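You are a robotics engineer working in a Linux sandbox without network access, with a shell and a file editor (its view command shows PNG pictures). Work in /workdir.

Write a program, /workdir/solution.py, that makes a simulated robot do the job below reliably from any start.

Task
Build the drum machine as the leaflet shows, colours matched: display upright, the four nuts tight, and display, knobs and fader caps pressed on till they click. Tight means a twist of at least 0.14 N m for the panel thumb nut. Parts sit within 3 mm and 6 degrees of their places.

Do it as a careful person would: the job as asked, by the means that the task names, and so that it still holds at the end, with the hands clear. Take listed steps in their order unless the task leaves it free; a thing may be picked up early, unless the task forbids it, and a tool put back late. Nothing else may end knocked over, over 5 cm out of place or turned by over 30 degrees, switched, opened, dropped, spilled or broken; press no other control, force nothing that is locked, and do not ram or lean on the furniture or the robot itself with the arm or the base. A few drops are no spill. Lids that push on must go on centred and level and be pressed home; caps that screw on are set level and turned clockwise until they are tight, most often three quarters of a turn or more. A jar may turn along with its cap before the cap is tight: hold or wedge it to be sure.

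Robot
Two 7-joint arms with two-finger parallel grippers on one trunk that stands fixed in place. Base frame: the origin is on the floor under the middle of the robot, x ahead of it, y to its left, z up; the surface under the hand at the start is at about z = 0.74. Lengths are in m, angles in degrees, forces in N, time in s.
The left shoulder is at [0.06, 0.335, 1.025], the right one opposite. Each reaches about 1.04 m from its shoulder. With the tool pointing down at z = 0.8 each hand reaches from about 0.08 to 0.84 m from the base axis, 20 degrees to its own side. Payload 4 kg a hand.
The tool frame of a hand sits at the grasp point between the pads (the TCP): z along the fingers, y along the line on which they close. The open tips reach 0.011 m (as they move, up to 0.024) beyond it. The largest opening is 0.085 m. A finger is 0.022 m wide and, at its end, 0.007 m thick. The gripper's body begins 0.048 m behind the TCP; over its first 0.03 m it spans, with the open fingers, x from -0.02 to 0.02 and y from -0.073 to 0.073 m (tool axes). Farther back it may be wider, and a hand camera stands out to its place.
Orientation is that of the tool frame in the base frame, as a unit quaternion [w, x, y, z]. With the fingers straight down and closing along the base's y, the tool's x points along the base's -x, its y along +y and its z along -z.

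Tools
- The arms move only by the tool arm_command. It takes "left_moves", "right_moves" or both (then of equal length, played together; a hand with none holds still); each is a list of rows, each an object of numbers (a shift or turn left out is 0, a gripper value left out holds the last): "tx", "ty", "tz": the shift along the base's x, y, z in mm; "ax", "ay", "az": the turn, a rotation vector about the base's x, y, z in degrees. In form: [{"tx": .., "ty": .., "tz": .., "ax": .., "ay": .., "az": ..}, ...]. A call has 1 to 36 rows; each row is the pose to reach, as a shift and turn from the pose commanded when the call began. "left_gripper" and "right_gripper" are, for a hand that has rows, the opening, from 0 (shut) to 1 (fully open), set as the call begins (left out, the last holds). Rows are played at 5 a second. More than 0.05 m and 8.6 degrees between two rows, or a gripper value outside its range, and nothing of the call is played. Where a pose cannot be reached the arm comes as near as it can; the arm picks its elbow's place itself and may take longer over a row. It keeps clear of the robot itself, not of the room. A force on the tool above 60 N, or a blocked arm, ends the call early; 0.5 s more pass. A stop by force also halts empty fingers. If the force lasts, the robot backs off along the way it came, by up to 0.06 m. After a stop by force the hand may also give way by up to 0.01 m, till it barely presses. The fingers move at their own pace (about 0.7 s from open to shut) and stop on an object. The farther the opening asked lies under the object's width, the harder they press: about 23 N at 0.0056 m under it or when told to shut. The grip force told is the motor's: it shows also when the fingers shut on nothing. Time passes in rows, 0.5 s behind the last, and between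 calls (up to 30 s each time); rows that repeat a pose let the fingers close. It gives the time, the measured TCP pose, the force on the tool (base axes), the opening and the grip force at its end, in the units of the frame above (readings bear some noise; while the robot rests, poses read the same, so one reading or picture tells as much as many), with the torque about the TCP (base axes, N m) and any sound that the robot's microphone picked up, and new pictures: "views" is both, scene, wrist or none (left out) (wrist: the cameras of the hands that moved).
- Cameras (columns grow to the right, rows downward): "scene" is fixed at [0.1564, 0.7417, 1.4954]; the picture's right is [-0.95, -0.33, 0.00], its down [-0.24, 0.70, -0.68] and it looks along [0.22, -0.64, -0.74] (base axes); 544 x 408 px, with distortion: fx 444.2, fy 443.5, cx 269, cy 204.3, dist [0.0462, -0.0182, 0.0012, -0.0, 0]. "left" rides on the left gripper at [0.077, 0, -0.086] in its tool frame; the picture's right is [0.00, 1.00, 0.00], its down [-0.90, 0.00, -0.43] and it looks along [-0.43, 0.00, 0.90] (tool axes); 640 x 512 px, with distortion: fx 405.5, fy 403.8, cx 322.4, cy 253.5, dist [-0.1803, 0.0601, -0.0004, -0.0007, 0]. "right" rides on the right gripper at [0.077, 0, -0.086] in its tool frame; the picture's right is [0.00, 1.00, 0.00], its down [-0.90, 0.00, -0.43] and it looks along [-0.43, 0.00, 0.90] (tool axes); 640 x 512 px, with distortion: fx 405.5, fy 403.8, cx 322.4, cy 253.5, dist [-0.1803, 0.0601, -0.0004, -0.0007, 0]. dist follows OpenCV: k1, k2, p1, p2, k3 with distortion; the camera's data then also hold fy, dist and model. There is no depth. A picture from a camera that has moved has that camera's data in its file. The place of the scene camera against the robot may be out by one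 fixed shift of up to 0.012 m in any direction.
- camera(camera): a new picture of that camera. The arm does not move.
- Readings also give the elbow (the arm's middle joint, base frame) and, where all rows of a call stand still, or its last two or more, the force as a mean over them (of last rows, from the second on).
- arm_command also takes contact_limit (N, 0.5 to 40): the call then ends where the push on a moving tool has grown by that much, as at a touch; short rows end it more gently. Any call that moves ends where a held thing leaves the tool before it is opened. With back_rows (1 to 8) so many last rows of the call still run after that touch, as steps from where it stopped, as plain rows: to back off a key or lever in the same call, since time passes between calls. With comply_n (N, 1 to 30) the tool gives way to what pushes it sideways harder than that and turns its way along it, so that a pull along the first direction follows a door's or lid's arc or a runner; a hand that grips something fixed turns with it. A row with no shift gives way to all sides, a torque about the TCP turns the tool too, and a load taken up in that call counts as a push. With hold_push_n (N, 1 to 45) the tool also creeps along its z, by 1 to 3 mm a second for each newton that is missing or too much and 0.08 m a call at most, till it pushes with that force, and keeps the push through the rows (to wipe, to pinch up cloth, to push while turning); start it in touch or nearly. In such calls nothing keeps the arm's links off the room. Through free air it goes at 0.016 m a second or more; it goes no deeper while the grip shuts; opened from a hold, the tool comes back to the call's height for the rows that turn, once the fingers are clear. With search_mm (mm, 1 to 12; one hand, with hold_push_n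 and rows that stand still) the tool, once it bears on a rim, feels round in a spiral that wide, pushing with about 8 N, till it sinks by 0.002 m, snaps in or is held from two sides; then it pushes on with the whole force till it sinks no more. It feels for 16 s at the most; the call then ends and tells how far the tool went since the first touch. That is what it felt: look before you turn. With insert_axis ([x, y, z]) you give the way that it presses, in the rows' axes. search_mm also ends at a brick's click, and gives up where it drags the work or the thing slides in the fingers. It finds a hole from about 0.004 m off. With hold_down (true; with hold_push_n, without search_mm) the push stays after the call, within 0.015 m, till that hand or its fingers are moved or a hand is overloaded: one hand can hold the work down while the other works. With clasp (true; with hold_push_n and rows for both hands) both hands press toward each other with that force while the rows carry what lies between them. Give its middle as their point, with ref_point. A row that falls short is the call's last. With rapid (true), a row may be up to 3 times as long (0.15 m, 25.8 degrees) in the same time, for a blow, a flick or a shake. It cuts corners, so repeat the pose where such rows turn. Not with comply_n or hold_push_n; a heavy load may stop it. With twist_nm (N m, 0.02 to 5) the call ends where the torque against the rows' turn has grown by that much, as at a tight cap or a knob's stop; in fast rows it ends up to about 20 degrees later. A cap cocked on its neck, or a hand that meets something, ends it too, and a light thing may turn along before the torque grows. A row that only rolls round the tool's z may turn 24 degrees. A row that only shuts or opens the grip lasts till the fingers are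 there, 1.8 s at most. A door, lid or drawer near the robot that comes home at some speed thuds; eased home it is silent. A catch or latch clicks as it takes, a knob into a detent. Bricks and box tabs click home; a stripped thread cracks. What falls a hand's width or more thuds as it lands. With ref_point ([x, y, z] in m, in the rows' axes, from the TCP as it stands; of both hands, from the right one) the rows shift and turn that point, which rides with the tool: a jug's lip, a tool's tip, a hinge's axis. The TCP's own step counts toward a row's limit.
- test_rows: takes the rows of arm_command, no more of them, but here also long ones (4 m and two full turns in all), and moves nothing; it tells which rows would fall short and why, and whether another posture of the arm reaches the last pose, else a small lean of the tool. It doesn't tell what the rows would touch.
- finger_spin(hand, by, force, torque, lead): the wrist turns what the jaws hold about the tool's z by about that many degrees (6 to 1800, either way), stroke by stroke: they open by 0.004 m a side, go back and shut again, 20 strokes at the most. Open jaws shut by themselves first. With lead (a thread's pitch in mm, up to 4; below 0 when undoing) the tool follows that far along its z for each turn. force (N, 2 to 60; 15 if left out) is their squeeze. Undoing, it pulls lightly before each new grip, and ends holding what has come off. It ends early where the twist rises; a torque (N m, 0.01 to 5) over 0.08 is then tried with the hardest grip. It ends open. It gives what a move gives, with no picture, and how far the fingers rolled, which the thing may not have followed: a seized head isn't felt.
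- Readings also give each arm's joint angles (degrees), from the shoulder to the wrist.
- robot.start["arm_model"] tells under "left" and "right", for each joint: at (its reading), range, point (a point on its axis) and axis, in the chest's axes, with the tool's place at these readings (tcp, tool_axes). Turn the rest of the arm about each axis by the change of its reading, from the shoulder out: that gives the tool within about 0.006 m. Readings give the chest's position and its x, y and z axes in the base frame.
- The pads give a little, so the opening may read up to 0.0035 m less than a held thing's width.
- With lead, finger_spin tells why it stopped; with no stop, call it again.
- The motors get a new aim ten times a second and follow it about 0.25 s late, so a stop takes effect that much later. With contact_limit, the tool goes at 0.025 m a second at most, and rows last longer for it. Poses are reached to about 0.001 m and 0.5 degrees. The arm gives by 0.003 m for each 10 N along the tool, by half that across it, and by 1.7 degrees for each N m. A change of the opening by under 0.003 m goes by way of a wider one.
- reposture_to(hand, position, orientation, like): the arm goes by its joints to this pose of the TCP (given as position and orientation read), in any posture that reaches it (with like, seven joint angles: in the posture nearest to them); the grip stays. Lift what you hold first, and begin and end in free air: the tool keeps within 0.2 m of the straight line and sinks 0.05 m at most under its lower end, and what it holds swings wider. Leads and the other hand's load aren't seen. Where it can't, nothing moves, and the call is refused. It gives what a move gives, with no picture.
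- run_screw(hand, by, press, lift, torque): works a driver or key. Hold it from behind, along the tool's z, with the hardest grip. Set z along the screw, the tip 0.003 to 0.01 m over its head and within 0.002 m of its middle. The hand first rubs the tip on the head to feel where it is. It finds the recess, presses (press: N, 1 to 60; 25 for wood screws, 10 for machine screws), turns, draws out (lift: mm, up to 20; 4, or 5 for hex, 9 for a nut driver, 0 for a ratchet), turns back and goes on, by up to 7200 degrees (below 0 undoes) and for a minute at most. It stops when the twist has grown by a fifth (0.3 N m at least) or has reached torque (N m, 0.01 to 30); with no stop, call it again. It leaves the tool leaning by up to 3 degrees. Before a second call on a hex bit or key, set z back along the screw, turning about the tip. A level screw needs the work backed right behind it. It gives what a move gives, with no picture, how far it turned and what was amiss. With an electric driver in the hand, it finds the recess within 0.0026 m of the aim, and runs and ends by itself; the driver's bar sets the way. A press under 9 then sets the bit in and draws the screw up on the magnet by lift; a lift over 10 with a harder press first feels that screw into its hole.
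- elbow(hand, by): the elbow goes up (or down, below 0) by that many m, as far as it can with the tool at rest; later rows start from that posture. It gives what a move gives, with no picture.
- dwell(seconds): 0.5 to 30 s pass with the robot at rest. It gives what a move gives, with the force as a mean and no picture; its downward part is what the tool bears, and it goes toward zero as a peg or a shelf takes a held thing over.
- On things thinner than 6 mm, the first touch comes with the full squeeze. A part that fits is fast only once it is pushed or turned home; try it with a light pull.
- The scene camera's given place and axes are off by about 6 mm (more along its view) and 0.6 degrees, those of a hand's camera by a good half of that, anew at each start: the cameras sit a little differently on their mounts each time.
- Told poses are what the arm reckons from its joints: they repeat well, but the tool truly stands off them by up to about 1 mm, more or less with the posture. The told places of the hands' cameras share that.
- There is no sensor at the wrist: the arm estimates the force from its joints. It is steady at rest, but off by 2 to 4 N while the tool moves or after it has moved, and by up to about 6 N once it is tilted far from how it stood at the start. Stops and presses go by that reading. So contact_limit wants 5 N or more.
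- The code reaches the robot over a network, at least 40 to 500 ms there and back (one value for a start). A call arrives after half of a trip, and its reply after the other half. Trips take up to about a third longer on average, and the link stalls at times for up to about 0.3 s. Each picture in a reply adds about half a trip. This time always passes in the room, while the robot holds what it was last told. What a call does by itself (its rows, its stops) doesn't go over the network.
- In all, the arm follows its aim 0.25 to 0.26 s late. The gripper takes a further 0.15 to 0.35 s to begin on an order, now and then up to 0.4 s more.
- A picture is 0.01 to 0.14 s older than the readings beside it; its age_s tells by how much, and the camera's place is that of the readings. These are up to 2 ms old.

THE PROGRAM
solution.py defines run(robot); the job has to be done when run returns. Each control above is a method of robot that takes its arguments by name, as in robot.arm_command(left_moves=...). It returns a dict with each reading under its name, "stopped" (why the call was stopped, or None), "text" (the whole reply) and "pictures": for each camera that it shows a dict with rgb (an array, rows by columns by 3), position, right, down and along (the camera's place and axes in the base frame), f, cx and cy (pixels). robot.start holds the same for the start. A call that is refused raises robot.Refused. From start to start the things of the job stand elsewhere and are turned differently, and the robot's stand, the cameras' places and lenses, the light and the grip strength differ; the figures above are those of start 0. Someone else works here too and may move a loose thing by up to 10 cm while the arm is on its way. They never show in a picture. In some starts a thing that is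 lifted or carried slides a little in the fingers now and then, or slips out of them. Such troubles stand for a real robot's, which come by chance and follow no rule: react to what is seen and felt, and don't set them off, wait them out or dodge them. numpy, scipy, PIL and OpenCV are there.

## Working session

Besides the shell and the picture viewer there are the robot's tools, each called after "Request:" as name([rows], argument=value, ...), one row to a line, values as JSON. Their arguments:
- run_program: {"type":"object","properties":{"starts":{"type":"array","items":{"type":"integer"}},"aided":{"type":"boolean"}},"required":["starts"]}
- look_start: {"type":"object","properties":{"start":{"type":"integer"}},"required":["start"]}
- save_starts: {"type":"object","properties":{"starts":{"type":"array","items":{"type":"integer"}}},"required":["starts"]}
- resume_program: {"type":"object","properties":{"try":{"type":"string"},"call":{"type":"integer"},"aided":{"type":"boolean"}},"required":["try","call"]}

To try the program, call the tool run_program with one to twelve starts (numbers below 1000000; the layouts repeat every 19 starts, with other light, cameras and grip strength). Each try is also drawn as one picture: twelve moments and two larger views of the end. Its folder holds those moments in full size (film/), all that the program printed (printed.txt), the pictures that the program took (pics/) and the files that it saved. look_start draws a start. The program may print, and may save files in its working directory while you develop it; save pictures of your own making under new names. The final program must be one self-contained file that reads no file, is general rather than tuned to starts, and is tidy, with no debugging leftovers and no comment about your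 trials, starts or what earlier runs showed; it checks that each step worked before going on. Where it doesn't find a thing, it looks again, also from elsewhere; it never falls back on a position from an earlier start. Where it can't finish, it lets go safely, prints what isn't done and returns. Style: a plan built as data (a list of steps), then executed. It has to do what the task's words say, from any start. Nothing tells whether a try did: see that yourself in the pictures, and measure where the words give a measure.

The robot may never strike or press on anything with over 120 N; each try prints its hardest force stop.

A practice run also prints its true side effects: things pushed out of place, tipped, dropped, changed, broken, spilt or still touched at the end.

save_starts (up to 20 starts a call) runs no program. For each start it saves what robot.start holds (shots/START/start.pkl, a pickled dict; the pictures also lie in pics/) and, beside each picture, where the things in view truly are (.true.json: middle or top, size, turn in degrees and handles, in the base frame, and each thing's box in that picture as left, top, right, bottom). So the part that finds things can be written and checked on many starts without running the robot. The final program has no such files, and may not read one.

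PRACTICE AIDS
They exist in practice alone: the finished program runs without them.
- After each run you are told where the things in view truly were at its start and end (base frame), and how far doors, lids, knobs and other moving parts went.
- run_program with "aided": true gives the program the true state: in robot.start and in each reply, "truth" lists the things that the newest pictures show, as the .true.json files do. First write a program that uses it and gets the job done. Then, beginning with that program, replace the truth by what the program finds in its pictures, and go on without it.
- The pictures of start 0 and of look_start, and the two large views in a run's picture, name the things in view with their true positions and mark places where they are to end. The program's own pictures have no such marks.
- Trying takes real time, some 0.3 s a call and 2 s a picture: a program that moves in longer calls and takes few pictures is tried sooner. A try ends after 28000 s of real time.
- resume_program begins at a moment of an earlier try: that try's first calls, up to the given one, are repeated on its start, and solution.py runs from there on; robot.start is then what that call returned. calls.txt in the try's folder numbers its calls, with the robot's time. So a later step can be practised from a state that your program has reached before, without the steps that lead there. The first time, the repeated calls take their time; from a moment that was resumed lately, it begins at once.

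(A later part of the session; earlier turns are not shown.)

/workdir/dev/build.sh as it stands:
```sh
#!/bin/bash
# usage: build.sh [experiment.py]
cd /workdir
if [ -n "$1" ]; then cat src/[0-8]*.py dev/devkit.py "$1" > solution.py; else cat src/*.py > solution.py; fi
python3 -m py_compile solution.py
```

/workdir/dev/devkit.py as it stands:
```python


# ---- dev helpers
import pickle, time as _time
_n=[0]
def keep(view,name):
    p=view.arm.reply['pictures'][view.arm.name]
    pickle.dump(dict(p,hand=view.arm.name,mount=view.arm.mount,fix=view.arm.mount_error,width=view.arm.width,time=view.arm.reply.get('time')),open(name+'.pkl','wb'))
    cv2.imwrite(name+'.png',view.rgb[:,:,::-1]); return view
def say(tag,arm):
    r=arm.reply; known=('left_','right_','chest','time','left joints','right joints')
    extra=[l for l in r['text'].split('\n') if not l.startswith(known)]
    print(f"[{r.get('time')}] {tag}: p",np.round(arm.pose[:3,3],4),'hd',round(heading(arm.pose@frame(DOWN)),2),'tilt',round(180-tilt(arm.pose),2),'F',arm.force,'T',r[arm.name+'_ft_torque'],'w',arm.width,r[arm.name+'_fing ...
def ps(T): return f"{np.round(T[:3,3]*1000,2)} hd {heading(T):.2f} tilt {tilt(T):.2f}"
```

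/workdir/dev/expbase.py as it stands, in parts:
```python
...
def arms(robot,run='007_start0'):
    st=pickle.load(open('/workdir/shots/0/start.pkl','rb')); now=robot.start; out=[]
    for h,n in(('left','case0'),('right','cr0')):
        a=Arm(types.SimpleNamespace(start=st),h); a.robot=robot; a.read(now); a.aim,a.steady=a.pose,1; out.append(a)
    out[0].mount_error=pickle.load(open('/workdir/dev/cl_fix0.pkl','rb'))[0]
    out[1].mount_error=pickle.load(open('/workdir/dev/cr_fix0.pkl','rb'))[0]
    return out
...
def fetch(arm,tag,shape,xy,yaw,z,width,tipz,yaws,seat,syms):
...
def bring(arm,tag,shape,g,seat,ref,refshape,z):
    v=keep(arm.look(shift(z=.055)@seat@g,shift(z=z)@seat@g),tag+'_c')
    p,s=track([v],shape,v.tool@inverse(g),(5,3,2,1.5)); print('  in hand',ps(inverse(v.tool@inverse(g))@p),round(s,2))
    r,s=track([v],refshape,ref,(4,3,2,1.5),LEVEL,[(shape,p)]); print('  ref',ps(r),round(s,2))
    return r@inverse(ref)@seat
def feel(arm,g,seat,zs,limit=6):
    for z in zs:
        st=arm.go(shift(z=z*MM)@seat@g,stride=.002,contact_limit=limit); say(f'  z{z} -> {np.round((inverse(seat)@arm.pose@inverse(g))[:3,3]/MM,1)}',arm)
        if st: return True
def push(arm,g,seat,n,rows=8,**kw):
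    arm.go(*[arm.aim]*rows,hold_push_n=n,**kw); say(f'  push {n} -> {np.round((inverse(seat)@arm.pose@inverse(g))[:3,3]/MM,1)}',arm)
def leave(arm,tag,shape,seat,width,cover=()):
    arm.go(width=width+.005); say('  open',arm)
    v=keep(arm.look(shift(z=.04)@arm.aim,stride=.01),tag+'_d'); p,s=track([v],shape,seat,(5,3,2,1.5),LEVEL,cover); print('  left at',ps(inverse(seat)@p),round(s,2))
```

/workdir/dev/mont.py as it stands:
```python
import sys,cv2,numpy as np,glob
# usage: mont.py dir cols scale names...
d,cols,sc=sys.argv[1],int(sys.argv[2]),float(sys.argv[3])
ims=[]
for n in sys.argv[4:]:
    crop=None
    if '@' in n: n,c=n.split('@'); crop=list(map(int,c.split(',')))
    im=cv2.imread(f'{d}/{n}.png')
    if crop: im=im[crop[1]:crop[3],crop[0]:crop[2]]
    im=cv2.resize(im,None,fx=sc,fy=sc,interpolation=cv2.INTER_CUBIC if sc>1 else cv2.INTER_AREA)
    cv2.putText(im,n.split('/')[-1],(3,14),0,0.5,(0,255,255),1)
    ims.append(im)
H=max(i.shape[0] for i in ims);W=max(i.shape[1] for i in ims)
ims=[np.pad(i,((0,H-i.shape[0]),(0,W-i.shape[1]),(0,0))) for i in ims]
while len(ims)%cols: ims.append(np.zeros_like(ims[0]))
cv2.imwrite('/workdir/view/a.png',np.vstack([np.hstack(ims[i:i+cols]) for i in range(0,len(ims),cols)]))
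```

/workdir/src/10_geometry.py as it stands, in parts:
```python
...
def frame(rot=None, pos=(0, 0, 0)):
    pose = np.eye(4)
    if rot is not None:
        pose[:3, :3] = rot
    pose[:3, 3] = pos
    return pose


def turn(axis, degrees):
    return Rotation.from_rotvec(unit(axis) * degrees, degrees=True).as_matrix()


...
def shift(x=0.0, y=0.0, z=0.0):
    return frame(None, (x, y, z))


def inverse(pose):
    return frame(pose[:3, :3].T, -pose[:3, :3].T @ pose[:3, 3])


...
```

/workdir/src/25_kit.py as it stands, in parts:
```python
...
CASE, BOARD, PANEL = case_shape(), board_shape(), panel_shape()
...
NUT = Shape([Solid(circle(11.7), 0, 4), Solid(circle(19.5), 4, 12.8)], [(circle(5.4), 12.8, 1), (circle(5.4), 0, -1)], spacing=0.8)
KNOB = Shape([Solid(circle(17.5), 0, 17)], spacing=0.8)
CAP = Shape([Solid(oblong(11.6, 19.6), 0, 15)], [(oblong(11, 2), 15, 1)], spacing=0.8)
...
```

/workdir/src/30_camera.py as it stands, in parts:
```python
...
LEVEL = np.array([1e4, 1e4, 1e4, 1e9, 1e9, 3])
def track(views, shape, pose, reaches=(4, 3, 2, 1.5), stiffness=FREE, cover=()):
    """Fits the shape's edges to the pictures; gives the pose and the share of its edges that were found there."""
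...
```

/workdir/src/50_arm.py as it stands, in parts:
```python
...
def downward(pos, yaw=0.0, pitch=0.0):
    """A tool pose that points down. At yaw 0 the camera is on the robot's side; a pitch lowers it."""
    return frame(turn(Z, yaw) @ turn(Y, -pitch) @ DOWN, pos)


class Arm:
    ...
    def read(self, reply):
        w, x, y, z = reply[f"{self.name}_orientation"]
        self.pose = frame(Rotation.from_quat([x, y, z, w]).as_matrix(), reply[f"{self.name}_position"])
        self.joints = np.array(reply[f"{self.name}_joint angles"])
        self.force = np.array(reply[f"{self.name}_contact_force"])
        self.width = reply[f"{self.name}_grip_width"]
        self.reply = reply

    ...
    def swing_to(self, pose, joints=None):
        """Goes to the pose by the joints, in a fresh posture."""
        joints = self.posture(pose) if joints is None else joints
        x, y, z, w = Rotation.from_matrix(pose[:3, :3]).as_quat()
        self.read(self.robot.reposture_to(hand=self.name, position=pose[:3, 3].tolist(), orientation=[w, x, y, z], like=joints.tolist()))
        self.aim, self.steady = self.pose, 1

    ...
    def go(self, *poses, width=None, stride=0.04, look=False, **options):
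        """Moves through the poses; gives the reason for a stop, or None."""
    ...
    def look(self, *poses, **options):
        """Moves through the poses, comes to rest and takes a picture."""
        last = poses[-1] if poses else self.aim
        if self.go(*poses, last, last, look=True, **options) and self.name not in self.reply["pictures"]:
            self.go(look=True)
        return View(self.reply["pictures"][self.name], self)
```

View /workdir/view/a.png

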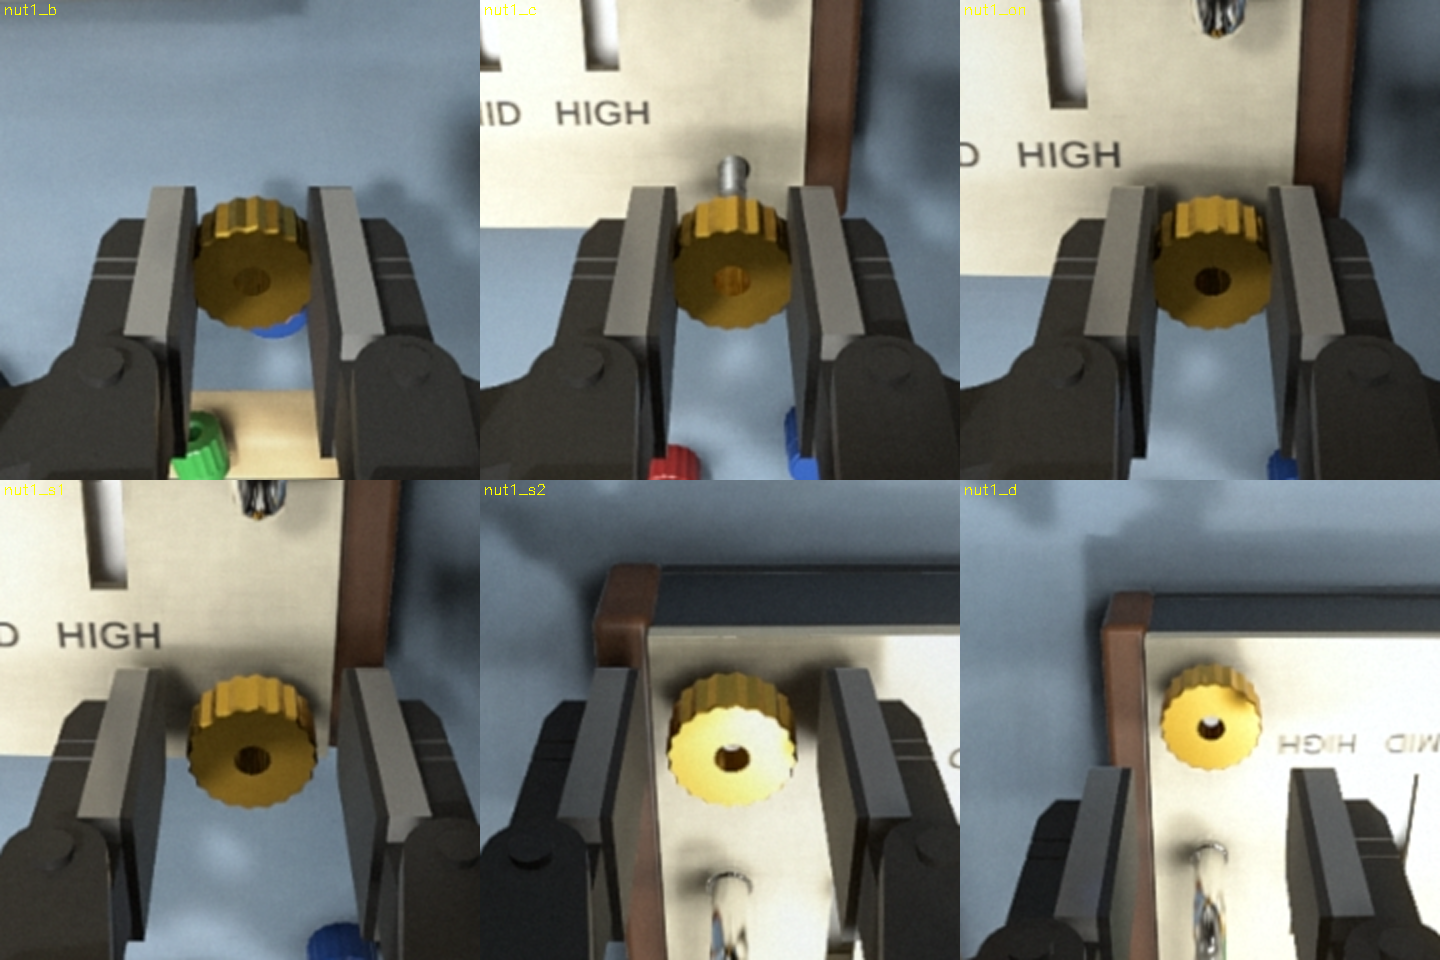

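```bash
cd /workdir && cat dev/expbase.py > dev/exp5.py && cat >> dev/exp5.py <<'E'
def spin(arm,**kw):
    arm.read(arm.robot.finger_spin(hand=arm.name,**kw)); arm.aim,arm.steady=arm.pose,0; say(f'  spin {kw}',arm); print('    j7',arm.joints[6], [k for k in arm.reply if not k.startswith(('left','right'))],arm.reply['stopped'])
def run(robot):
    L,R=arms(robot)
    panel=frame(turn(Z,-90),(.5305,.0403,.7788)); seat=panel@shift(.112,-.072)
    for i in range(2):
        spin(R,by=720,force=25,torque=.2,lead=.5)
        v=keep(R.look(),f'nut1_s{i}'); p,s=track([v],NUT,seat,(5,3,2,1.5),LEVEL); print(ps(inverse(seat)@p),s)
    print(R.reply['text'])
E
dev/build.sh dev/exp5.py
```

```text
(no output)
```

Request:
resume_program(try="runs/012_start0", call=184)

```text
start 0: the program ran to its end; ended at 590 s after 4 calls; force stops 0; side effects: none; picture: runs/013_start0/film.png
truly, at the start (base frame, m): drum machine case middle [0.53, 0.04, 0.769], turned -90.0 degrees; drum circuit board middle [0.55, 0.33, 0.776], turned -90.0 degrees; red drum pad middle [0.305, 0.448, 0.757], turned 159.0 degrees; orange drum pad middle [0.427, 0.221, 0.759], turned -16.0 degrees; yellow drum pad middle [0.431, 0.428, 0.759], turned 123.0 degrees; red drum pad middle [0.396, 0.153, 0.759], turned -38.0 degrees; orange drum pad middle [0.358, 0.288, 0.759], turned 57.0 degrees; yellow drum pad middle [0.303, 0.034, 0.756], turned -179.0 degrees; drum machine panel middle [0.547, -0.25, 0.777], turned -90.0 degrees; tempo display middle [0.322, 0.084, 0.758], turned -174.0 degrees; panel thumb nut middle [0.41, 0.053, 0.755], turned -147.0 degrees; panel thumb nut middle [0.657, 0.084, 0.749], turned -89.0 degrees; panel thumb nut middle [0.416, -0.091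, 0.755], turned -123.0 degrees; panel thumb nut middle [0.281, -0.159, 0.746], turned 68.0 degrees; red encoder knob middle [0.343, -0.055, 0.758], turned 15.0 degrees; yellow encoder knob middle [0.395, -0.158, 0.758], turned 6.0 degrees
truly, at the end (base frame, m): drum machine case middle [0.53, 0.04, 0.769], turned -90.0 degrees; drum circuit board middle [0.53, 0.04, 0.776], turned -90.0 degrees; red drum pad middle [0.479, 0.112, 0.774], turned -180.0 degrees; orange drum pad middle [0.524, 0.068, 0.774], turned 1.0 degrees; yellow drum pad middle [0.524, 0.023, 0.774], turned 90.0 degrees; red drum pad middle [0.524, 0.112, 0.774], turned 0.0 degrees; orange drum pad middle [0.48, 0.068, 0.774], turned 90.0 degrees; yellow drum pad middle [0.48, 0.023, 0.774], turned 180.0 degrees; drum machine panel middle [0.53, 0.04, 0.791], turned -90.0 degrees; tempo display middle [0.576, -0.029, 0.772], turned -90.0 degrees; panel thumb nut middle [0.41, 0.053, 0.755], turned -147.0 degrees; panel thumb nut middle [0.458, -0.072, 0.784], turned -144.0 degrees; panel thumb nut middle [0.281, -0.159, 0.746], turned 68.0 degrees; red encoder knob middle [0.343, -0.055, 0.758], turned 15.0 degrees; yellow encoder knob middle [0.395, -0.158, 0.758], turned 6.0 degrees; green encoder knob middle [0.291, -0.074, 0.749], turned -78.0 degrees
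[560.2]   spin {'by': 720, 'force': 25, 'torque': 0.2, 'lead': 0.5}: p [ 0.4584 -0.072   0.8043] hd 180.0 tilt 0.97 F [3.3 1.5 0.9] T [-0.11, 0.48, -0.12] w 0.0288 0.0 ['fingers rolled: 720.0', 'strokes: 6']
    j7 -31.0 ['stopped', 'text', 'time', 'chest position', 'chest axes', 'fingers rolled', 'strokes', 'pictures'] None
[-0.2  -1.6  -1.38] hd -5.19 tilt 0.00 0.6800551285981252
[588.8]   spin {'by': 720, 'force': 25, 'torque': 0.2, 'lead': 0.5}: p [ 0.4584 -0.072   0.8033] hd 149.15 tilt 0.77 F [1.  4.1 0.7] T [-0.56, 0.14, -0.02] w 0.0288 0.0 ['fingers rolled: 193.0', 'strokes: 4', 'stopped: the twist at the wrist rose to the torque asked for']
    j7 -54.5 ['stopped', 'text', 'time', 'chest position', 'chest axes', 'fingers rolled', 'strokes', 'pictures'] the twist at the wrist rose to the torque asked for
[-1.21 -2.02 -2.09] hd -1.79 tilt 0.00 0.7213187838728018
time: 590.0
left_position: [0.3002, 0.5499, 0.9997]
left_orientation: [0.001, 0.707, -0.707, 0.001]
left_contact_force: [0.0, 0.9, 0.8]
left_mean force: [-0.05, 0.78, 0.6]
left_ft_torque: [0.03, 0.04, 0.17]
left_grip_width: 0.0313
left_finger_force: 0.1
left_joint angles: [-50.2, 6.0, -8.1, 109.3, 0.8, 64.9, 131.8]
left_elbow: [0.0842, 0.3671, 1.4429]
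right_position: [0.4584, -0.072, 0.8032]
right_orientation: [-0.006, 0.964, -0.266, 0.003]
right_contact_force: [-0.1, 3.5, 1.1]
right_mean force: [0.17, 3.55, 1.3]
right_ft_torque: [-0.49, 0.02, -0.05]
right_grip_width: 0.0288
right_finger_force: 0.0
right_joint angles: [39.3, 39.2, 10.2, 100.5, -10.3, 40.5, -54.5]
right_elbow: [0.2698, -0.165, 1.35]
right joints allow a turn about the tool's z of: [160.0, -290.0]
chest position: [-0.0, -0.0001, 1.0248]
chest axes: [[1.0, 0.0, 0.0], [0.0, 1.0, 0.0], [0.0, 0.0, 1.0]]
```

```bash
cd /workdir && tail -2 runs/013_start0/calls.txt; cat dev/expbase.py > dev/exp5.py && cat >> dev/exp5.py <<'E'
def spin(arm,**kw):
    arm.read(arm.robot.finger_spin(hand=arm.name,**kw)); arm.aim,arm.steady=arm.pose,0; say(f'  spin {kw}',arm)
def run(robot):
    L,R=arms(robot)
    def nut():
        R.look()
        for t in R.reply['truth']:
            if 'nut' in t['name'] and t['centre'][2]>.77: print(t)
    nut()
    for tq in (.15,.2,.3,.45,.7,1.2):
        spin(R,by=90,force=25,torque=tq,lead=.5); nut()
E
dev/build.sh dev/exp5.py
```

```text
187 588.8 s finger_spin
188 590.0 s arm_command
```

Request:
resume_program(try="runs/013_start0", call=188, aided=true)

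```text
start 0: the program ran to its end; ended at 684 s after 13 calls; force stops 0; side effects: none; picture: runs/014_start0/film.png
truly, at the start (base frame, m): drum machine case middle [0.53, 0.04, 0.769], turned -90.0 degrees; drum circuit board middle [0.55, 0.33, 0.776], turned -90.0 degrees; red drum pad middle [0.305, 0.448, 0.757], turned 159.0 degrees; orange drum pad middle [0.427, 0.221, 0.759], turned -16.0 degrees; yellow drum pad middle [0.431, 0.428, 0.759], turned 123.0 degrees; red drum pad middle [0.396, 0.153, 0.759], turned -38.0 degrees; orange drum pad middle [0.358, 0.288, 0.759], turned 57.0 degrees; yellow drum pad middle [0.303, 0.034, 0.756], turned -179.0 degrees; drum machine panel middle [0.547, -0.25, 0.777], turned -90.0 degrees; tempo display middle [0.322, 0.084, 0.758], turned -174.0 degrees; panel thumb nut middle [0.41, 0.053, 0.755], turned -147.0 degrees; panel thumb nut middle [0.657, 0.084, 0.749], turned -89.0 degrees; panel thumb nut middle [0.416, -0.091, 0.755], turned -123.0 degrees; panel thumb nut middle [0.281, -0.159, 0.746], turned 68.0 degrees; red encoder knob middle [0.343, -0.055, 0.758], turned 15.0 degrees; yellow encoder knob middle [0.395, -0.158, 0.758], turned 6.0 degrees
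truly, at the end (base frame, m): drum machine case middle [0.53, 0.04, 0.769], turned -90.0 degrees; drum circuit board middle [0.53, 0.04, 0.776], turned -90.0 degrees; red drum pad middle [0.479, 0.112, 0.774], turned -180.0 degrees; orange drum pad middle [0.524, 0.068, 0.774], turned 1.0 degrees; red drum pad middle [0.524, 0.112, 0.774], turned 0.0 degrees; orange drum pad middle [0.48, 0.068, 0.774], turned 90.0 degrees; yellow drum pad middle [0.48, 0.023, 0.774], turned 180.0 degrees; drum machine panel middle [0.53, 0.04, 0.791], turned -90.0 degrees; tempo display middle [0.576, -0.029, 0.772], turned -90.0 degrees; panel thumb nut middle [0.41, 0.053, 0.755], turned -147.0 degrees; panel thumb nut middle [0.458, -0.072, 0.784], turned -151.0 degrees; panel thumb nut middle [0.281, -0.159, 0.746], turned 68.0 degrees; red encoder knob middle [0.343, -0.055, 0.758], turned 15.0 degrees; yellow encoder knob middle [0.395, -0.158, 0.758], turned 6.0 degrees; green encoder knob middle [0.291, -0.074, 0.749], turned -78.0 degrees; blue encoder knob middle [0.361, -0.096, 0.758], turned -17.0 degrees
{'name': 'panel thumb nut', 'centre': [0.458, -0.072, 0.784], 'size': [0.02, 0.02, 0.013], 'yaw': -144.0, 'tilt': 0, 'foot_top_z': [0.778, 0.791]}
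[604.0]   spin {'by': 90, 'force': 25, 'torque': 0.15, 'lead': 0.5}: p [ 0.4584 -0.072   0.803 ] hd 147.23 tilt 0.47 F [1.3 4.6 1.5] T [-0.57, 0.25, -0.06] w 0.0284 0.1 ['fingers rolled: 1.0', 'strokes: 2', 'stopped: the twist at the wrist rose to the torque asked for']
{'name': 'panel thumb nut', 'centre': [0.458, -0.072, 0.784], 'size': [0.02, 0.02, 0.013], 'yaw': -146.0, 'tilt': 0, 'foot_top_z': [0.778, 0.791]}
[617.4]   spin {'by': 90, 'force': 25, 'torque': 0.2, 'lead': 0.5}: p [ 0.4586 -0.0722  0.8028] hd 143.53 tilt 0.26 F [1.2 3.2 0.5] T [-0.39, 0.21, -0.05] w 0.0284 0.0 ['fingers rolled: 2.0', 'strokes: 2', 'stopped: the twist at the wrist rose to the torque asked for']
{'name': 'panel thumb nut', 'centre': [0.458, -0.072, 0.784], 'size': [0.02, 0.02, 0.013], 'yaw': -148.0, 'tilt': 0, 'foot_top_z': [0.778, 0.791]}
[627.1]   spin {'by': 90, 'force': 25, 'torque': 0.3, 'lead': 0.5}: p [ 0.4585 -0.0717  0.8028] hd 53.49 tilt 0.47 F [2.4 2.1 4. ] T [-0.17, 0.39, 0.11] w 0.0284 0.1 ['fingers rolled: 90.0', 'strokes: 2']
{'name': 'panel thumb nut', 'centre': [0.458, -0.072, 0.784], 'size': [0.02, 0.02, 0.013], 'yaw': -148.0, 'tilt': 0, 'foot_top_z': [0.778, 0.791]}
[643.6]   spin {'by': 90, 'force': 25, 'torque': 0.45, 'lead': 0.5}: p [ 0.4586 -0.0722  0.8028] hd 23.65 tilt 0.51 F [2.6 2.9 2.2] T [-0.45, 0.46, -0.09] w 0.0284 0.0 ['fingers rolled: 90.0', 'strokes: 2']
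{'name': 'panel thumb nut', 'centre': [0.458, -0.072, 0.784], 'size': [0.02, 0.02, 0.013], 'yaw': -149.0, 'tilt': 0, 'foot_top_z': [0.778, 0.791]}
[666.4]   spin {'by': 90, 'force': 25, 'torque': 0.7, 'lead': 0.5}: p [ 0.4581 -0.0723  0.8028] hd 53.59 tilt 0.62 F [2.2 2.  1.6] T [-0.28, 0.35, -0.11] w 0.0295 0.1 ['fingers rolled: 90.0', 'strokes: 2']
{'name': 'panel thumb nut', 'centre': [0.458, -0.072, 0.784], 'size': [0.02, 0.02, 0.013], 'yaw': -150.0, 'tilt': 0, 'foot_top_z': [0.778, 0.791]}
[682.0]   spin {'by': 90, 'force': 25, 'torque': 1.2, 'lead': 0.5}: p [ 0.4577 -0.0721  0.8027] hd 24.24 tilt 0.57 F [ 2.9 -0.5  1.5] T [0.08, 0.37, -0.02] w 0.0288 0.1 ['fingers rolled: 90.0', 'strokes: 2']
{'name': 'panel thumb nut', 'centre': [0.458, -0.072, 0.784], 'size': [0.02, 0.02, 0.013], 'yaw': -151.0, 'tilt': 0, 'foot_top_z': [0.778, 0.791]}
```

```bash
cd /workdir
tail -1 runs/014_start0/calls.txt; cat dev/expbase.py > dev/exp6.py && cat >> dev/exp6.py <<'E'
def run(robot):
    L,R=arms(robot)
    panel=frame(turn(Z,-90),(.5305,.0403,.7788))
    R.go(shift(z=.06)@R.aim)
    g,seat=fetch(R,'knob1',KNOB,(.395,-.158),0,.7487,.0175,.005,(0,180),panel@shift(-.040,.046),(0,180))
    bring(R,'knob1',KNOB,g,seat,panel,PANEL,.020); feel(R,g,seat,(14,12,11,10,9,8,7,6,5,4,3,2,1,0,-1),5)
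    keep(R.look(),'knob1_on')
    for n in(6,9,12,15,18,22,28): push(R,g,seat,n)
    leave(R,'knob1',KNOB,seat,.0175)
    g,seat=fetch(R,'cap1',CAP,(.4302,-.174),-3,.7487,.0196,.004,(0,180),panel@shift(.068,-.012),(0,180))
    bring(R,'cap1',CAP,g,seat,panel,PANEL,.016); feel(R,g,seat,(11,10,9,8,7,6,5,4,3,2,1,0,-1),5)
    keep(R.look(),'cap1_on')
    for n in(6,9,12,15,18,22,28): push(R,g,seat,n)
    leave(R,'cap1',CAP,seat,.0196)
    keep(R.look(downward([.53,.04,.88],-90,25)),'end')
E
dev/build.sh dev/exp6.py
```

```text
201 683.2 s arm_command
```

Request:
resume_program(try="runs/014_start0", call=201)

```text
start 0: the program ran to its end; ended at 787 s after 50 calls; force stops 0; side effects: none; picture: runs/015_start0/film.png
truly, at the start (base frame, m): drum machine case middle [0.53, 0.04, 0.769], turned -90.0 degrees; drum circuit board middle [0.55, 0.33, 0.776], turned -90.0 degrees; red drum pad middle [0.305, 0.448, 0.757], turned 159.0 degrees; orange drum pad middle [0.427, 0.221, 0.759], turned -16.0 degrees; yellow drum pad middle [0.431, 0.428, 0.759], turned 123.0 degrees; red drum pad middle [0.396, 0.153, 0.759], turned -38.0 degrees; orange drum pad middle [0.358, 0.288, 0.759], turned 57.0 degrees; yellow drum pad middle [0.303, 0.034, 0.756], turned -179.0 degrees; drum machine panel middle [0.547, -0.25, 0.777], turned -90.0 degrees; tempo display middle [0.322, 0.084, 0.758], turned -174.0 degrees; panel thumb nut middle [0.41, 0.053, 0.755], turned -147.0 degrees; panel thumb nut middle [0.657, 0.084, 0.749], turned -89.0 degrees; panel thumb nut middle [0.416, -0.091, 0.755], turned -123.0 degrees; panel thumb nut middle [0.281, -0.159, 0.746], turned 68.0 degrees; red encoder knob middle [0.343, -0.055, 0.758], turned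 15.0 degrees; yellow encoder knob middle [0.395, -0.158, 0.758], turned 6.0 degrees
truly, at the end (base frame, m): drum machine case middle [0.53, 0.04, 0.769], turned -90.0 degrees; drum circuit board middle [0.53, 0.041, 0.776], turned -90.0 degrees; red drum pad middle [0.48, 0.112, 0.774], turned -180.0 degrees; orange drum pad middle [0.525, 0.068, 0.774], turned 0.0 degrees; yellow drum pad middle [0.525, 0.024, 0.774], turned 90.0 degrees; red drum pad middle [0.525, 0.113, 0.774], turned 0.0 degrees; orange drum pad middle [0.481, 0.069, 0.774], turned 90.0 degrees; yellow drum pad middle [0.48, 0.024, 0.774], turned -180.0 degrees; drum machine panel middle [0.531, 0.04, 0.791], turned -90.0 degrees; tempo display middle [0.576, -0.029, 0.772], turned -90.0 degrees; panel thumb nut middle [0.41, 0.053, 0.755], turned -147.0 degrees; panel thumb nut middle [0.657, 0.084, 0.749], turned -89.0 degrees; panel thumb nut middle [0.458, -0.072, 0.784], turned -151.0 degrees; panel thumb nut middle [0.281, -0.159, 0.746], turned 68.0 degrees; red encoder knob middle [0.343, -0.055, 0.758], turned 15.0 degrees; yellow encoder knob middle [0.576, 0.08, 0.788], turned 98.0 degrees
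.5181 -0.0279  0.8142] hd -89.68 tilt 0.11 F [1.6 1.4 0.9] T [-0.07, 0.3, -0.03] w 0.0202 22.7 
[753.9]   z7 -> [-0.  -0.9  6.9]: p [ 0.5193 -0.0277  0.8133] hd -90.16 tilt 0.16 F [3.7 2.8 1.9] T [-0.4, 0.6, -0.1] w 0.0202 22.7 
[754.9]   z6 -> [-0.2 -0.6  5.9]: p [ 0.519  -0.0279  0.8123] hd -90.16 tilt 0.16 F [2.6 1.7 0.1] T [-0.27, 0.39, -0.05] w 0.0202 22.8 
[755.9]   z5 -> [-0.1 -0.4  5. ]: p [ 0.5189 -0.0278  0.8114] hd -90.16 tilt 0.11 F [2.8 3.3 1.6] T [-0.47, 0.42, -0.03] w 0.0202 23.3 
[756.9]   z4 -> [-0.  -0.6  3.7]: p [ 0.519  -0.0277  0.8101] hd -90.16 tilt 0.16 F [2.  1.9 0.2] T [-0.48, 0.24, -0.04] w 0.0202 22.9 
[757.8]   z3 -> [ 0.2 -0.4  3.5]: p [ 0.5188 -0.0275  0.8099] hd -90.16 tilt 0.16 F [ 2.4  3.  -0.3] T [-0.46, 0.29, -0.02] w 0.0202 22.8 
[758.8]   z2 -> [ 0.2 -0.3  2. ]: p [ 0.5187 -0.0275  0.8084] hd -90.16 tilt 0.16 F [2.2 1.2 2.7] T [-0.16, 0.33, -0.08] w 0.0202 23.1 
[759.8]   z1 -> [ 0.3 -0.   0.7]: p [ 0.5187 -0.0274  0.8071] hd -89.68 tilt 0.41 F [2.6 3.2 2.6] T [-0.38, 0.39, -0.08] w 0.0202 23.1 
[760.8]   z0 -> [ 0.2 -0.1  0.4]: p [ 0.5188 -0.0274  0.8068] hd -89.68 tilt 0.36 F [0.2 2.  3.9] T [-0.27, 0.04, -0.04] w 0.0202 23.1 
[761.9]   z-1 -> [0.2 0.1 0.4]: p [ 0.5185 -0.0275  0.8068] hd -90.16 tilt 0.16 F [3.  3.4 3.7] T [-0.46, 0.43, 0.02] w 0.0202 22.6 
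[765.6]   push 6 -> [ 0.3 -0.2  0.3]: p [ 0.5188 -0.0274  0.8067] hd -90.16 tilt 0.16 F [1.2 1.4 6.9] T [-0.28, 0.31, 0.01] w 0.0202 22.8 
[768.0]   push 9 -> [ 0.3 -0.2  0.2]: p [ 0.5187 -0.0274  0.8066] hd -90.16 tilt 0.0 F [2.4 2.5 8.9] T [-0.43, 0.36, -0.02] w 0.0202 22.9 
[770.4]   push 12 -> [-0.1 -0.4 -0.8]: p [ 0.5188 -0.0278  0.8056] hd -90.16 tilt 0.16 F [ 1.   1.7 12.7] T [-0.47, 0.3, -0.03] w 0.0202 22.9 ['heard: snap']
[772.8]   push 15 -> [-0.  -0.4 -0.8]: p [ 0.5188 -0.0277  0.8056] hd -90.16 tilt 0.16 F [ 0.3  0.6 14.6] T [-0.33, 0.28, -0.03] w 0.0202 22.9 
[775.2]   push 18 -> [-0.  -0.4 -0.8]: p [ 0.5188 -0.0277  0.8056] hd -90.16 tilt 0.16 F [-0.3  0.3 17.8] T [-0.45, 0.34, -0.04] w 0.0202 22.8 
[777.5]   push 22 -> [-0.  -0.4 -0.8]: p [ 0.5188 -0.0277  0.8056] hd -90.16 tilt 0.16 F [-1.2  0.  21.7] T [-0.54, 0.41, -0.03] w 0.0202 22.6 
[779.9]   push 28 -> [ 0.7 -0.6 -4.1]: p [ 0.519  -0.027   0.8023] hd -90.16 tilt 0.16 F [-3.7 -4.6 27.1] T [-0.1, 0.44, 0.06] w 0.0202 22.6 
[782.0]   open: p [ 0.5195 -0.0271  0.8021] hd -90.16 tilt 0.16 F [ 3.5  2.7 -0.8] T [-0.29, 0.5, -0.08] w 0.0245 0.0 
  left at [ 0.32  0.08 -0.51] hd -0.36 tilt 0.00 0.88
```

```bash
cd /workdir && cut -c1-200 runs/015_start0/printed.txt | sed 's/p \[.*tilt [0-9.]* //; s/T \[[^]]*\]//' | head -48; python3 dev/mont.py runs/015_start0 3 2 knob1_c@200,200,440,440 knob1_on@200,200,440,440 knob1_d@200,150,440,390 cap1_c@200,200,440,440 cap1_on@200,200,440,440 cap1_d@200,150,440,390
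```

```text
knob1 seen [ 394.96 -156.99  748.7 ] hd 0.00 tilt 0.00 0.79
[699.9] shut: F [2.6 1.  1.5]  w 0.018 22.8 
  in hand [-0.73 -1.06 -0.38] hd 5.01 tilt 1.72 0.82
  in hand [-0.14 -0.9  -0.42] hd 5.51 tilt 2.55 0.66
  ref [530.34  40.47 778.99] hd -90.09 tilt 0.00 0.78
[707.5]   z14 -> [-0.1 -0.7 13.7]: F [3.9 3.6 1.8]  w 0.018 22.4 ["stopped in row 3 (right hand): the force on the tool changed by as 
[711.2]   push 6 -> [-0.1 -0.4  0.1]: F [1.9 4.3 5.2]  w 0.018 22.7 
[713.6]   push 9 -> [-0.2 -0.1 -1. ]: F [0.4 1.9 8.9]  w 0.0176 22.5 ['heard: snap']
[716.0]   push 12 -> [-0.1 -0.2 -1. ]: F [-0.9  1.1 11.7]  w 0.0176 22.5 
[718.4]   push 15 -> [-0.1 -0.3 -1. ]: F [-2.1  0.7 14.4]  w 0.0176 22.5 
[720.8]   push 18 -> [ 0.2 -0.4 -2. ]: F [-3.5  0.3 17.2]  w 0.0176 22.6 
[723.2]   push 22 -> [ 0.9 -0.7 -4.7]: F [-4.4 -0.4 22.6]  w 0.0176 22.6 
[725.6]   push 28 -> [ 1.  -0.8 -4.7]: F [-4.9 -3.6 27.1]  w 0.0176 22.9 
[727.4]   open: F [2.4 3.3 0.9]  w 0.0227 0.1 
  left at [-0.5  -0.21 -1.13] hd -4.04 tilt 0.00 0.63
cap1 seen [ 430.04 -174.11  748.7 ] hd -4.16 tilt 0.00 0.83
[742.4] shut: F [1.5 2.1 2. ]  w 0.0202 23.4 
  in hand [-0.22 -0.76 -0.1 ] hd 0.12 tilt 0.86 0.83
  in hand [ 0.15 -0.75 -0.15] hd 0.21 tilt 1.47 0.83
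  ref [530.68  40.18 778.98] hd -90.08 tilt 0.00 0.8
[749.9]   z11 -> [-0.1 -0.5 10.7]: F [-0.3  3.4  1.9]  w 0.0202 22.6 
[750.9]   z10 -> [-0.1  0.6  9.6]: F [2.1 3.4 0.3]  w 0.0202 23.2 
[751.9]   z9 -> [0.  0.4 9.1]: F [2.4 2.3 0.7]  w 0.0202 23.2 
[752.9]   z8 -> [-0.2  0.4  7.8]: F [1.6 1.4 0.9]  w 0.0202 22.7 
[753.9]   z7 -> [-0.  -0.9  6.9]: F [3.7 2.8 1.9]  w 0.0202 22.7 
[754.9]   z6 -> [-0.2 -0.6  5.9]: F [2.6 1.7 0.1]  w 0.0202 22.8 
[755.9]   z5 -> [-0.1 -0.4  5. ]: F [2.8 3.3 1.6]  w 0.0202 23.3 
[756.9]   z4 -> [-0.  -0.6  3.7]: F [2.  1.9 0.2]  w 0.0202 22.9 
[757.8]   z3 -> [ 0.2 -0.4  3.5]: F [ 2.4  3.  -0.3]  w 0.0202 22.8 
[758.8]   z2 -> [ 0.2 -0.3  2. ]: F [2.2 1.2 2.7]  w 0.0202 23.1 
[759.8]   z1 -> [ 0.3 -0.   0.7]: F [2.6 3.2 2.6]  w 0.0202 23.1 
[760.8]   z0 -> [ 0.2 -0.1  0.4]: F [0.2 2.  3.9]  w 0.0202 23.1 
[761.9]   z-1 -> [0.2 0.1 0.4]: F [3.  3.4 3.7]  w 0.0202 22.6 
[765.6]   push 6 -> [ 0.3 -0.2  0.3]: F [1.2 1.4 6.9]  w 0.0202 22.8 
[768.0]   push 9 -> [ 0.3 -0.2  0.2]: F [2.4 2.5 8.9]  w 0.0202 22.9 
[770.4]   push 12 -> [-0.1 -0.4 -0.8]: F [ 1.   1.7 12.7]  w 0.0202 22.9 ['heard: snap']
[772.8]   push 15 -> [-0.  -0.4 -0.8]: F [ 0.3  0.6 14.6]  w 0.0202 22.9 
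[775.2]   push 18 -> [-0.  -0.4 -0.8]: F [-0.3  0.3 17.8]  w 0.0202 22.8 
[777.5]   push 22 -> [-0.  -0.4 -0.8]: F [-1.2  0.  21.7]  w 0.0202 22.6 
[779.9]   push 28 -> [ 0.7 -0.6 -4.1]: F [-3.7 -4.6 27.1]  w 0.0202 22.6 
[782.0]   open: F [ 3.5  2.7 -0.8]  w 0.0245 0.0 
  left at [ 0.32  0.08 -0.51] hd -0.36 tilt 0.00 0.88
```

View /workdir/view/a.png

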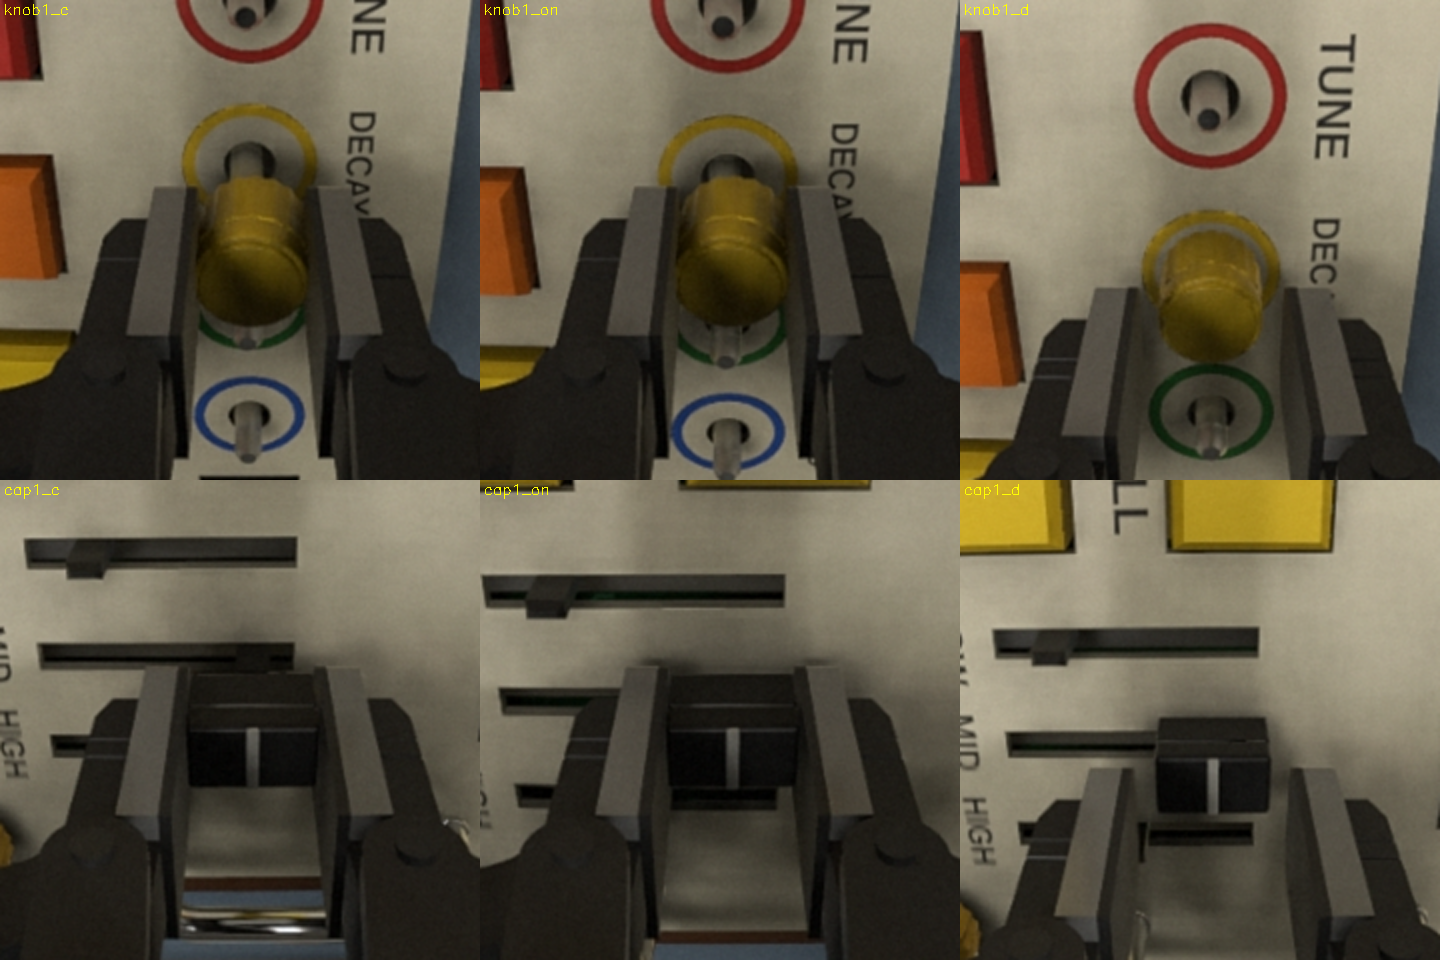

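```bash
cd /workdir
cat > dev/exp7.py <<'E'
def run(robot):
    L,R=Arm(robot,'left'),Arm(robot,'right')
    park=lambda a: a.swing_to(downward([.3,a.side*.55,1.05],a.side*90))
    park(R)
    n=0
    for a,spots in ((L,[(.58,.14),(.30,.14),(.58,.44),(.30,.44)]),(R,[(.30,-.40),(.58,-.40),(.58,-.14),(.30,-.14)])):
        for x,y in spots:
            p=downward([x,y,1.05],0)
            a.swing_to(p); keep(a.look(p),f'sv{n}'); n+=1
        if a is L: park(L)
E
dev/build.sh dev/exp7.py
```

```text
(no output)
```

Request:
run_program(starts=[0,1])

```text
start 0: the program crashed; ended at 12 s after 5 calls; force stops 0; side effects: none; picture: runs/016_start0/film.png
truly, at the start (base frame, m): drum machine case middle [0.53, 0.04, 0.769], turned -90.0 degrees; drum circuit board middle [0.55, 0.33, 0.776], turned -90.0 degrees; red drum pad middle [0.305, 0.448, 0.757], turned 159.0 degrees; orange drum pad middle [0.427, 0.221, 0.759], turned -16.0 degrees; yellow drum pad middle [0.431, 0.428, 0.759], turned 123.0 degrees; red drum pad middle [0.396, 0.153, 0.759], turned -38.0 degrees; orange drum pad middle [0.358, 0.288, 0.759], turned 57.0 degrees; yellow drum pad middle [0.303, 0.034, 0.756], turned -179.0 degrees; drum machine panel middle [0.547, -0.25, 0.777], turned -90.0 degrees; tempo display middle [0.322, 0.084, 0.758], turned -174.0 degrees; panel thumb nut middle [0.41, 0.053, 0.755], turned -147.0 degrees; panel thumb nut middle [0.657, 0.084, 0.749], turned -89.0 degrees; panel thumb nut middle [0.416, -0.091, 0.755], turned -123.0 degrees; panel thumb nut middle [0.281, -0.159, 0.746], turned 68.0 degrees; red encoder knob middle [0.343, -0.055, 0.758], turned 15.0 degrees; yellow encoder knob middle [0.395, -0.158, 0.758], turned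 6.0 degrees
truly, at the end (base frame, m): drum machine case middle [0.53, 0.04, 0.769], turned -90.0 degrees; drum circuit board middle [0.55, 0.33, 0.776], turned -90.0 degrees; red drum pad middle [0.305, 0.448, 0.757], turned 159.0 degrees; orange drum pad middle [0.427, 0.221, 0.759], turned -16.0 degrees; yellow drum pad middle [0.431, 0.428, 0.759], turned 123.0 degrees; red drum pad middle [0.396, 0.153, 0.759], turned -38.0 degrees; orange drum pad middle [0.358, 0.288, 0.759], turned 57.0 degrees; yellow drum pad middle [0.303, 0.034, 0.756], turned -179.0 degrees; drum machine panel middle [0.547, -0.25, 0.777], turned -90.0 degrees; tempo display middle [0.322, 0.084, 0.758], turned -174.0 degrees; panel thumb nut middle [0.41, 0.053, 0.755], turned -147.0 degrees; panel thumb nut middle [0.657, 0.084, 0.749], turned -89.0 degrees; panel thumb nut middle [0.416, -0.091, 0.755], turned -123.0 degrees; panel thumb nut middle [0.281, -0.159, 0.746], turned 68.0 degrees; red encoder knob middle [0.343, -0.055, 0.758], turned 15.0 degrees; yellow encoder knob middle [0.395, -0.158, 0.758], turned 6.0 degrees
Traceback (most recent call last):
  File "solution.py", line 524, in run
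    a.swing_to(p); keep(a.look(p),f'sv{n}'); n+=1
    ~~~~~~~~~~^^^
  File "solution.py", line 454, in swing_to
    self.read(self.robot.reposture_to(hand=self.name, position=pose[:3, 3].tolist(), orientation=[w, x, y, z], like=joints.tolist()))
                                                                                                                    ^^^^^^^^^^^^^
AttributeError: 'NoneType' object has no attribute 'tolist'

start 1: the program crashed; ended at 23 s after 5 calls; force stops 0; side effects: none; picture: runs/016_start1/film.png
truly, at the start (base frame, m): drum machine case middle [0.48, -0.06, 0.769], turned -90.0 degrees; drum circuit board middle [0.5, 0.23, 0.776], turned -90.0 degrees; red drum pad middle [0.283, 0.348, 0.759], turned 1.0 degrees; orange drum pad middle [0.354, 0.024, 0.759], turned 155.0 degrees; yellow drum pad middle [0.276, -0.072, 0.759], turned 139.0 degrees; red drum pad middle [0.24, -0.009, 0.75], turned 74.0 degrees; orange drum pad middle [0.307, 0.205, 0.759], turned 157.0 degrees; yellow drum pad middle [0.255, 0.042, 0.756], turned -159.0 degrees; drum machine panel middle [0.497, -0.35, 0.777], turned -90.0 degrees; tempo display middle [0.245, 0.096, 0.751], turned 91.0 degrees; panel thumb nut middle [0.377, 0.15, 0.755], turned -22.0 degrees; panel thumb nut middle [0.339, -0.116, 0.755], turned -42.0 degrees; panel thumb nut middle [0.255, 0.188, 0.748], turned 16.0 degrees; panel thumb nut middle [0.608, -0.082, 0.749], turned 93.0 degrees; red encoder knob middle [0.229, -0.247, 0.749], turned -49.0 degrees; yellow encoder knob middle [0.378, -0.471, 0.758], turned -174.0 degrees
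truly, at the end (base frame, m): drum machine case middle [0.48, -0.06, 0.769], turned -90.0 degrees; drum circuit board middle [0.5, 0.23, 0.776], turned -90.0 degrees; red drum pad middle [0.283, 0.348, 0.759], turned 1.0 degrees; orange drum pad middle [0.354, 0.024, 0.759], turned 155.0 degrees; yellow drum pad middle [0.276, -0.072, 0.759], turned 139.0 degrees; red drum pad middle [0.24, -0.009, 0.75], turned 74.0 degrees; orange drum pad middle [0.307, 0.205, 0.759], turned 157.0 degrees; yellow drum pad middle [0.255, 0.042, 0.756], turned -159.0 degrees; drum machine panel middle [0.497, -0.35, 0.777], turned -90.0 degrees; tempo display middle [0.245, 0.096, 0.751], turned 91.0 degrees; panel thumb nut middle [0.377, 0.15, 0.755], turned -22.0 degrees; panel thumb nut middle [0.339, -0.116, 0.755], turned -42.0 degrees; panel thumb nut middle [0.255, 0.188, 0.748], turned 16.0 degrees; panel thumb nut middle [0.608, -0.082, 0.749], turned 93.0 degrees; red encoder knob middle [0.229, -0.247, 0.749], turned -49.0 degrees; yellow encoder knob middle [0.378, -0.471, 0.758], turned -174.0 degrees
Traceback (most recent call last):
  File "solution.py", line 524, in run
    a.swing_to(p); keep(a.look(p),f'sv{n}'); n+=1
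    ~~~~~~~~~~^^^
  File "solution.py", line 454, in swing_to
    self.read(self.robot.reposture_to(hand=self.name, position=pose[:3, 3].tolist(), orientation=[w, x, y, z], like=joints.tolist()))
                                                                                                                    ^^^^^^^^^^^^^
AttributeError: 'NoneType' object has no attribute 'tolist'
```

```bash
cd /workdir; ls runs | tail -3; python3 dev/mont.py runs/$(ls runs | tail -1) 4 0.6 sv2 sv0 sv6 sv5 sv3 sv1 sv7 sv4
```

```text
015_start0
016_start0
016_start1[ WARN:0@0.013] global loadsave.cpp:275 findDecoder imread_('runs/016_start1/sv2.png'): can't open/read file: check file path/integrity
Traceback (most recent call last):
  File "/workdir/dev/mont.py", line 10, in <module>
    im=cv2.resize(im,None,fx=sc,fy=sc,interpolation=cv2.INTER_CUBIC if sc>1 else cv2.INTER_AREA)
cv2.error: OpenCV(4.12.0) /io/opencv/modules/imgproc/src/resize.cpp:4208: error: (-215:Assertion failed) !ssize.empty() in function 'resize'
```

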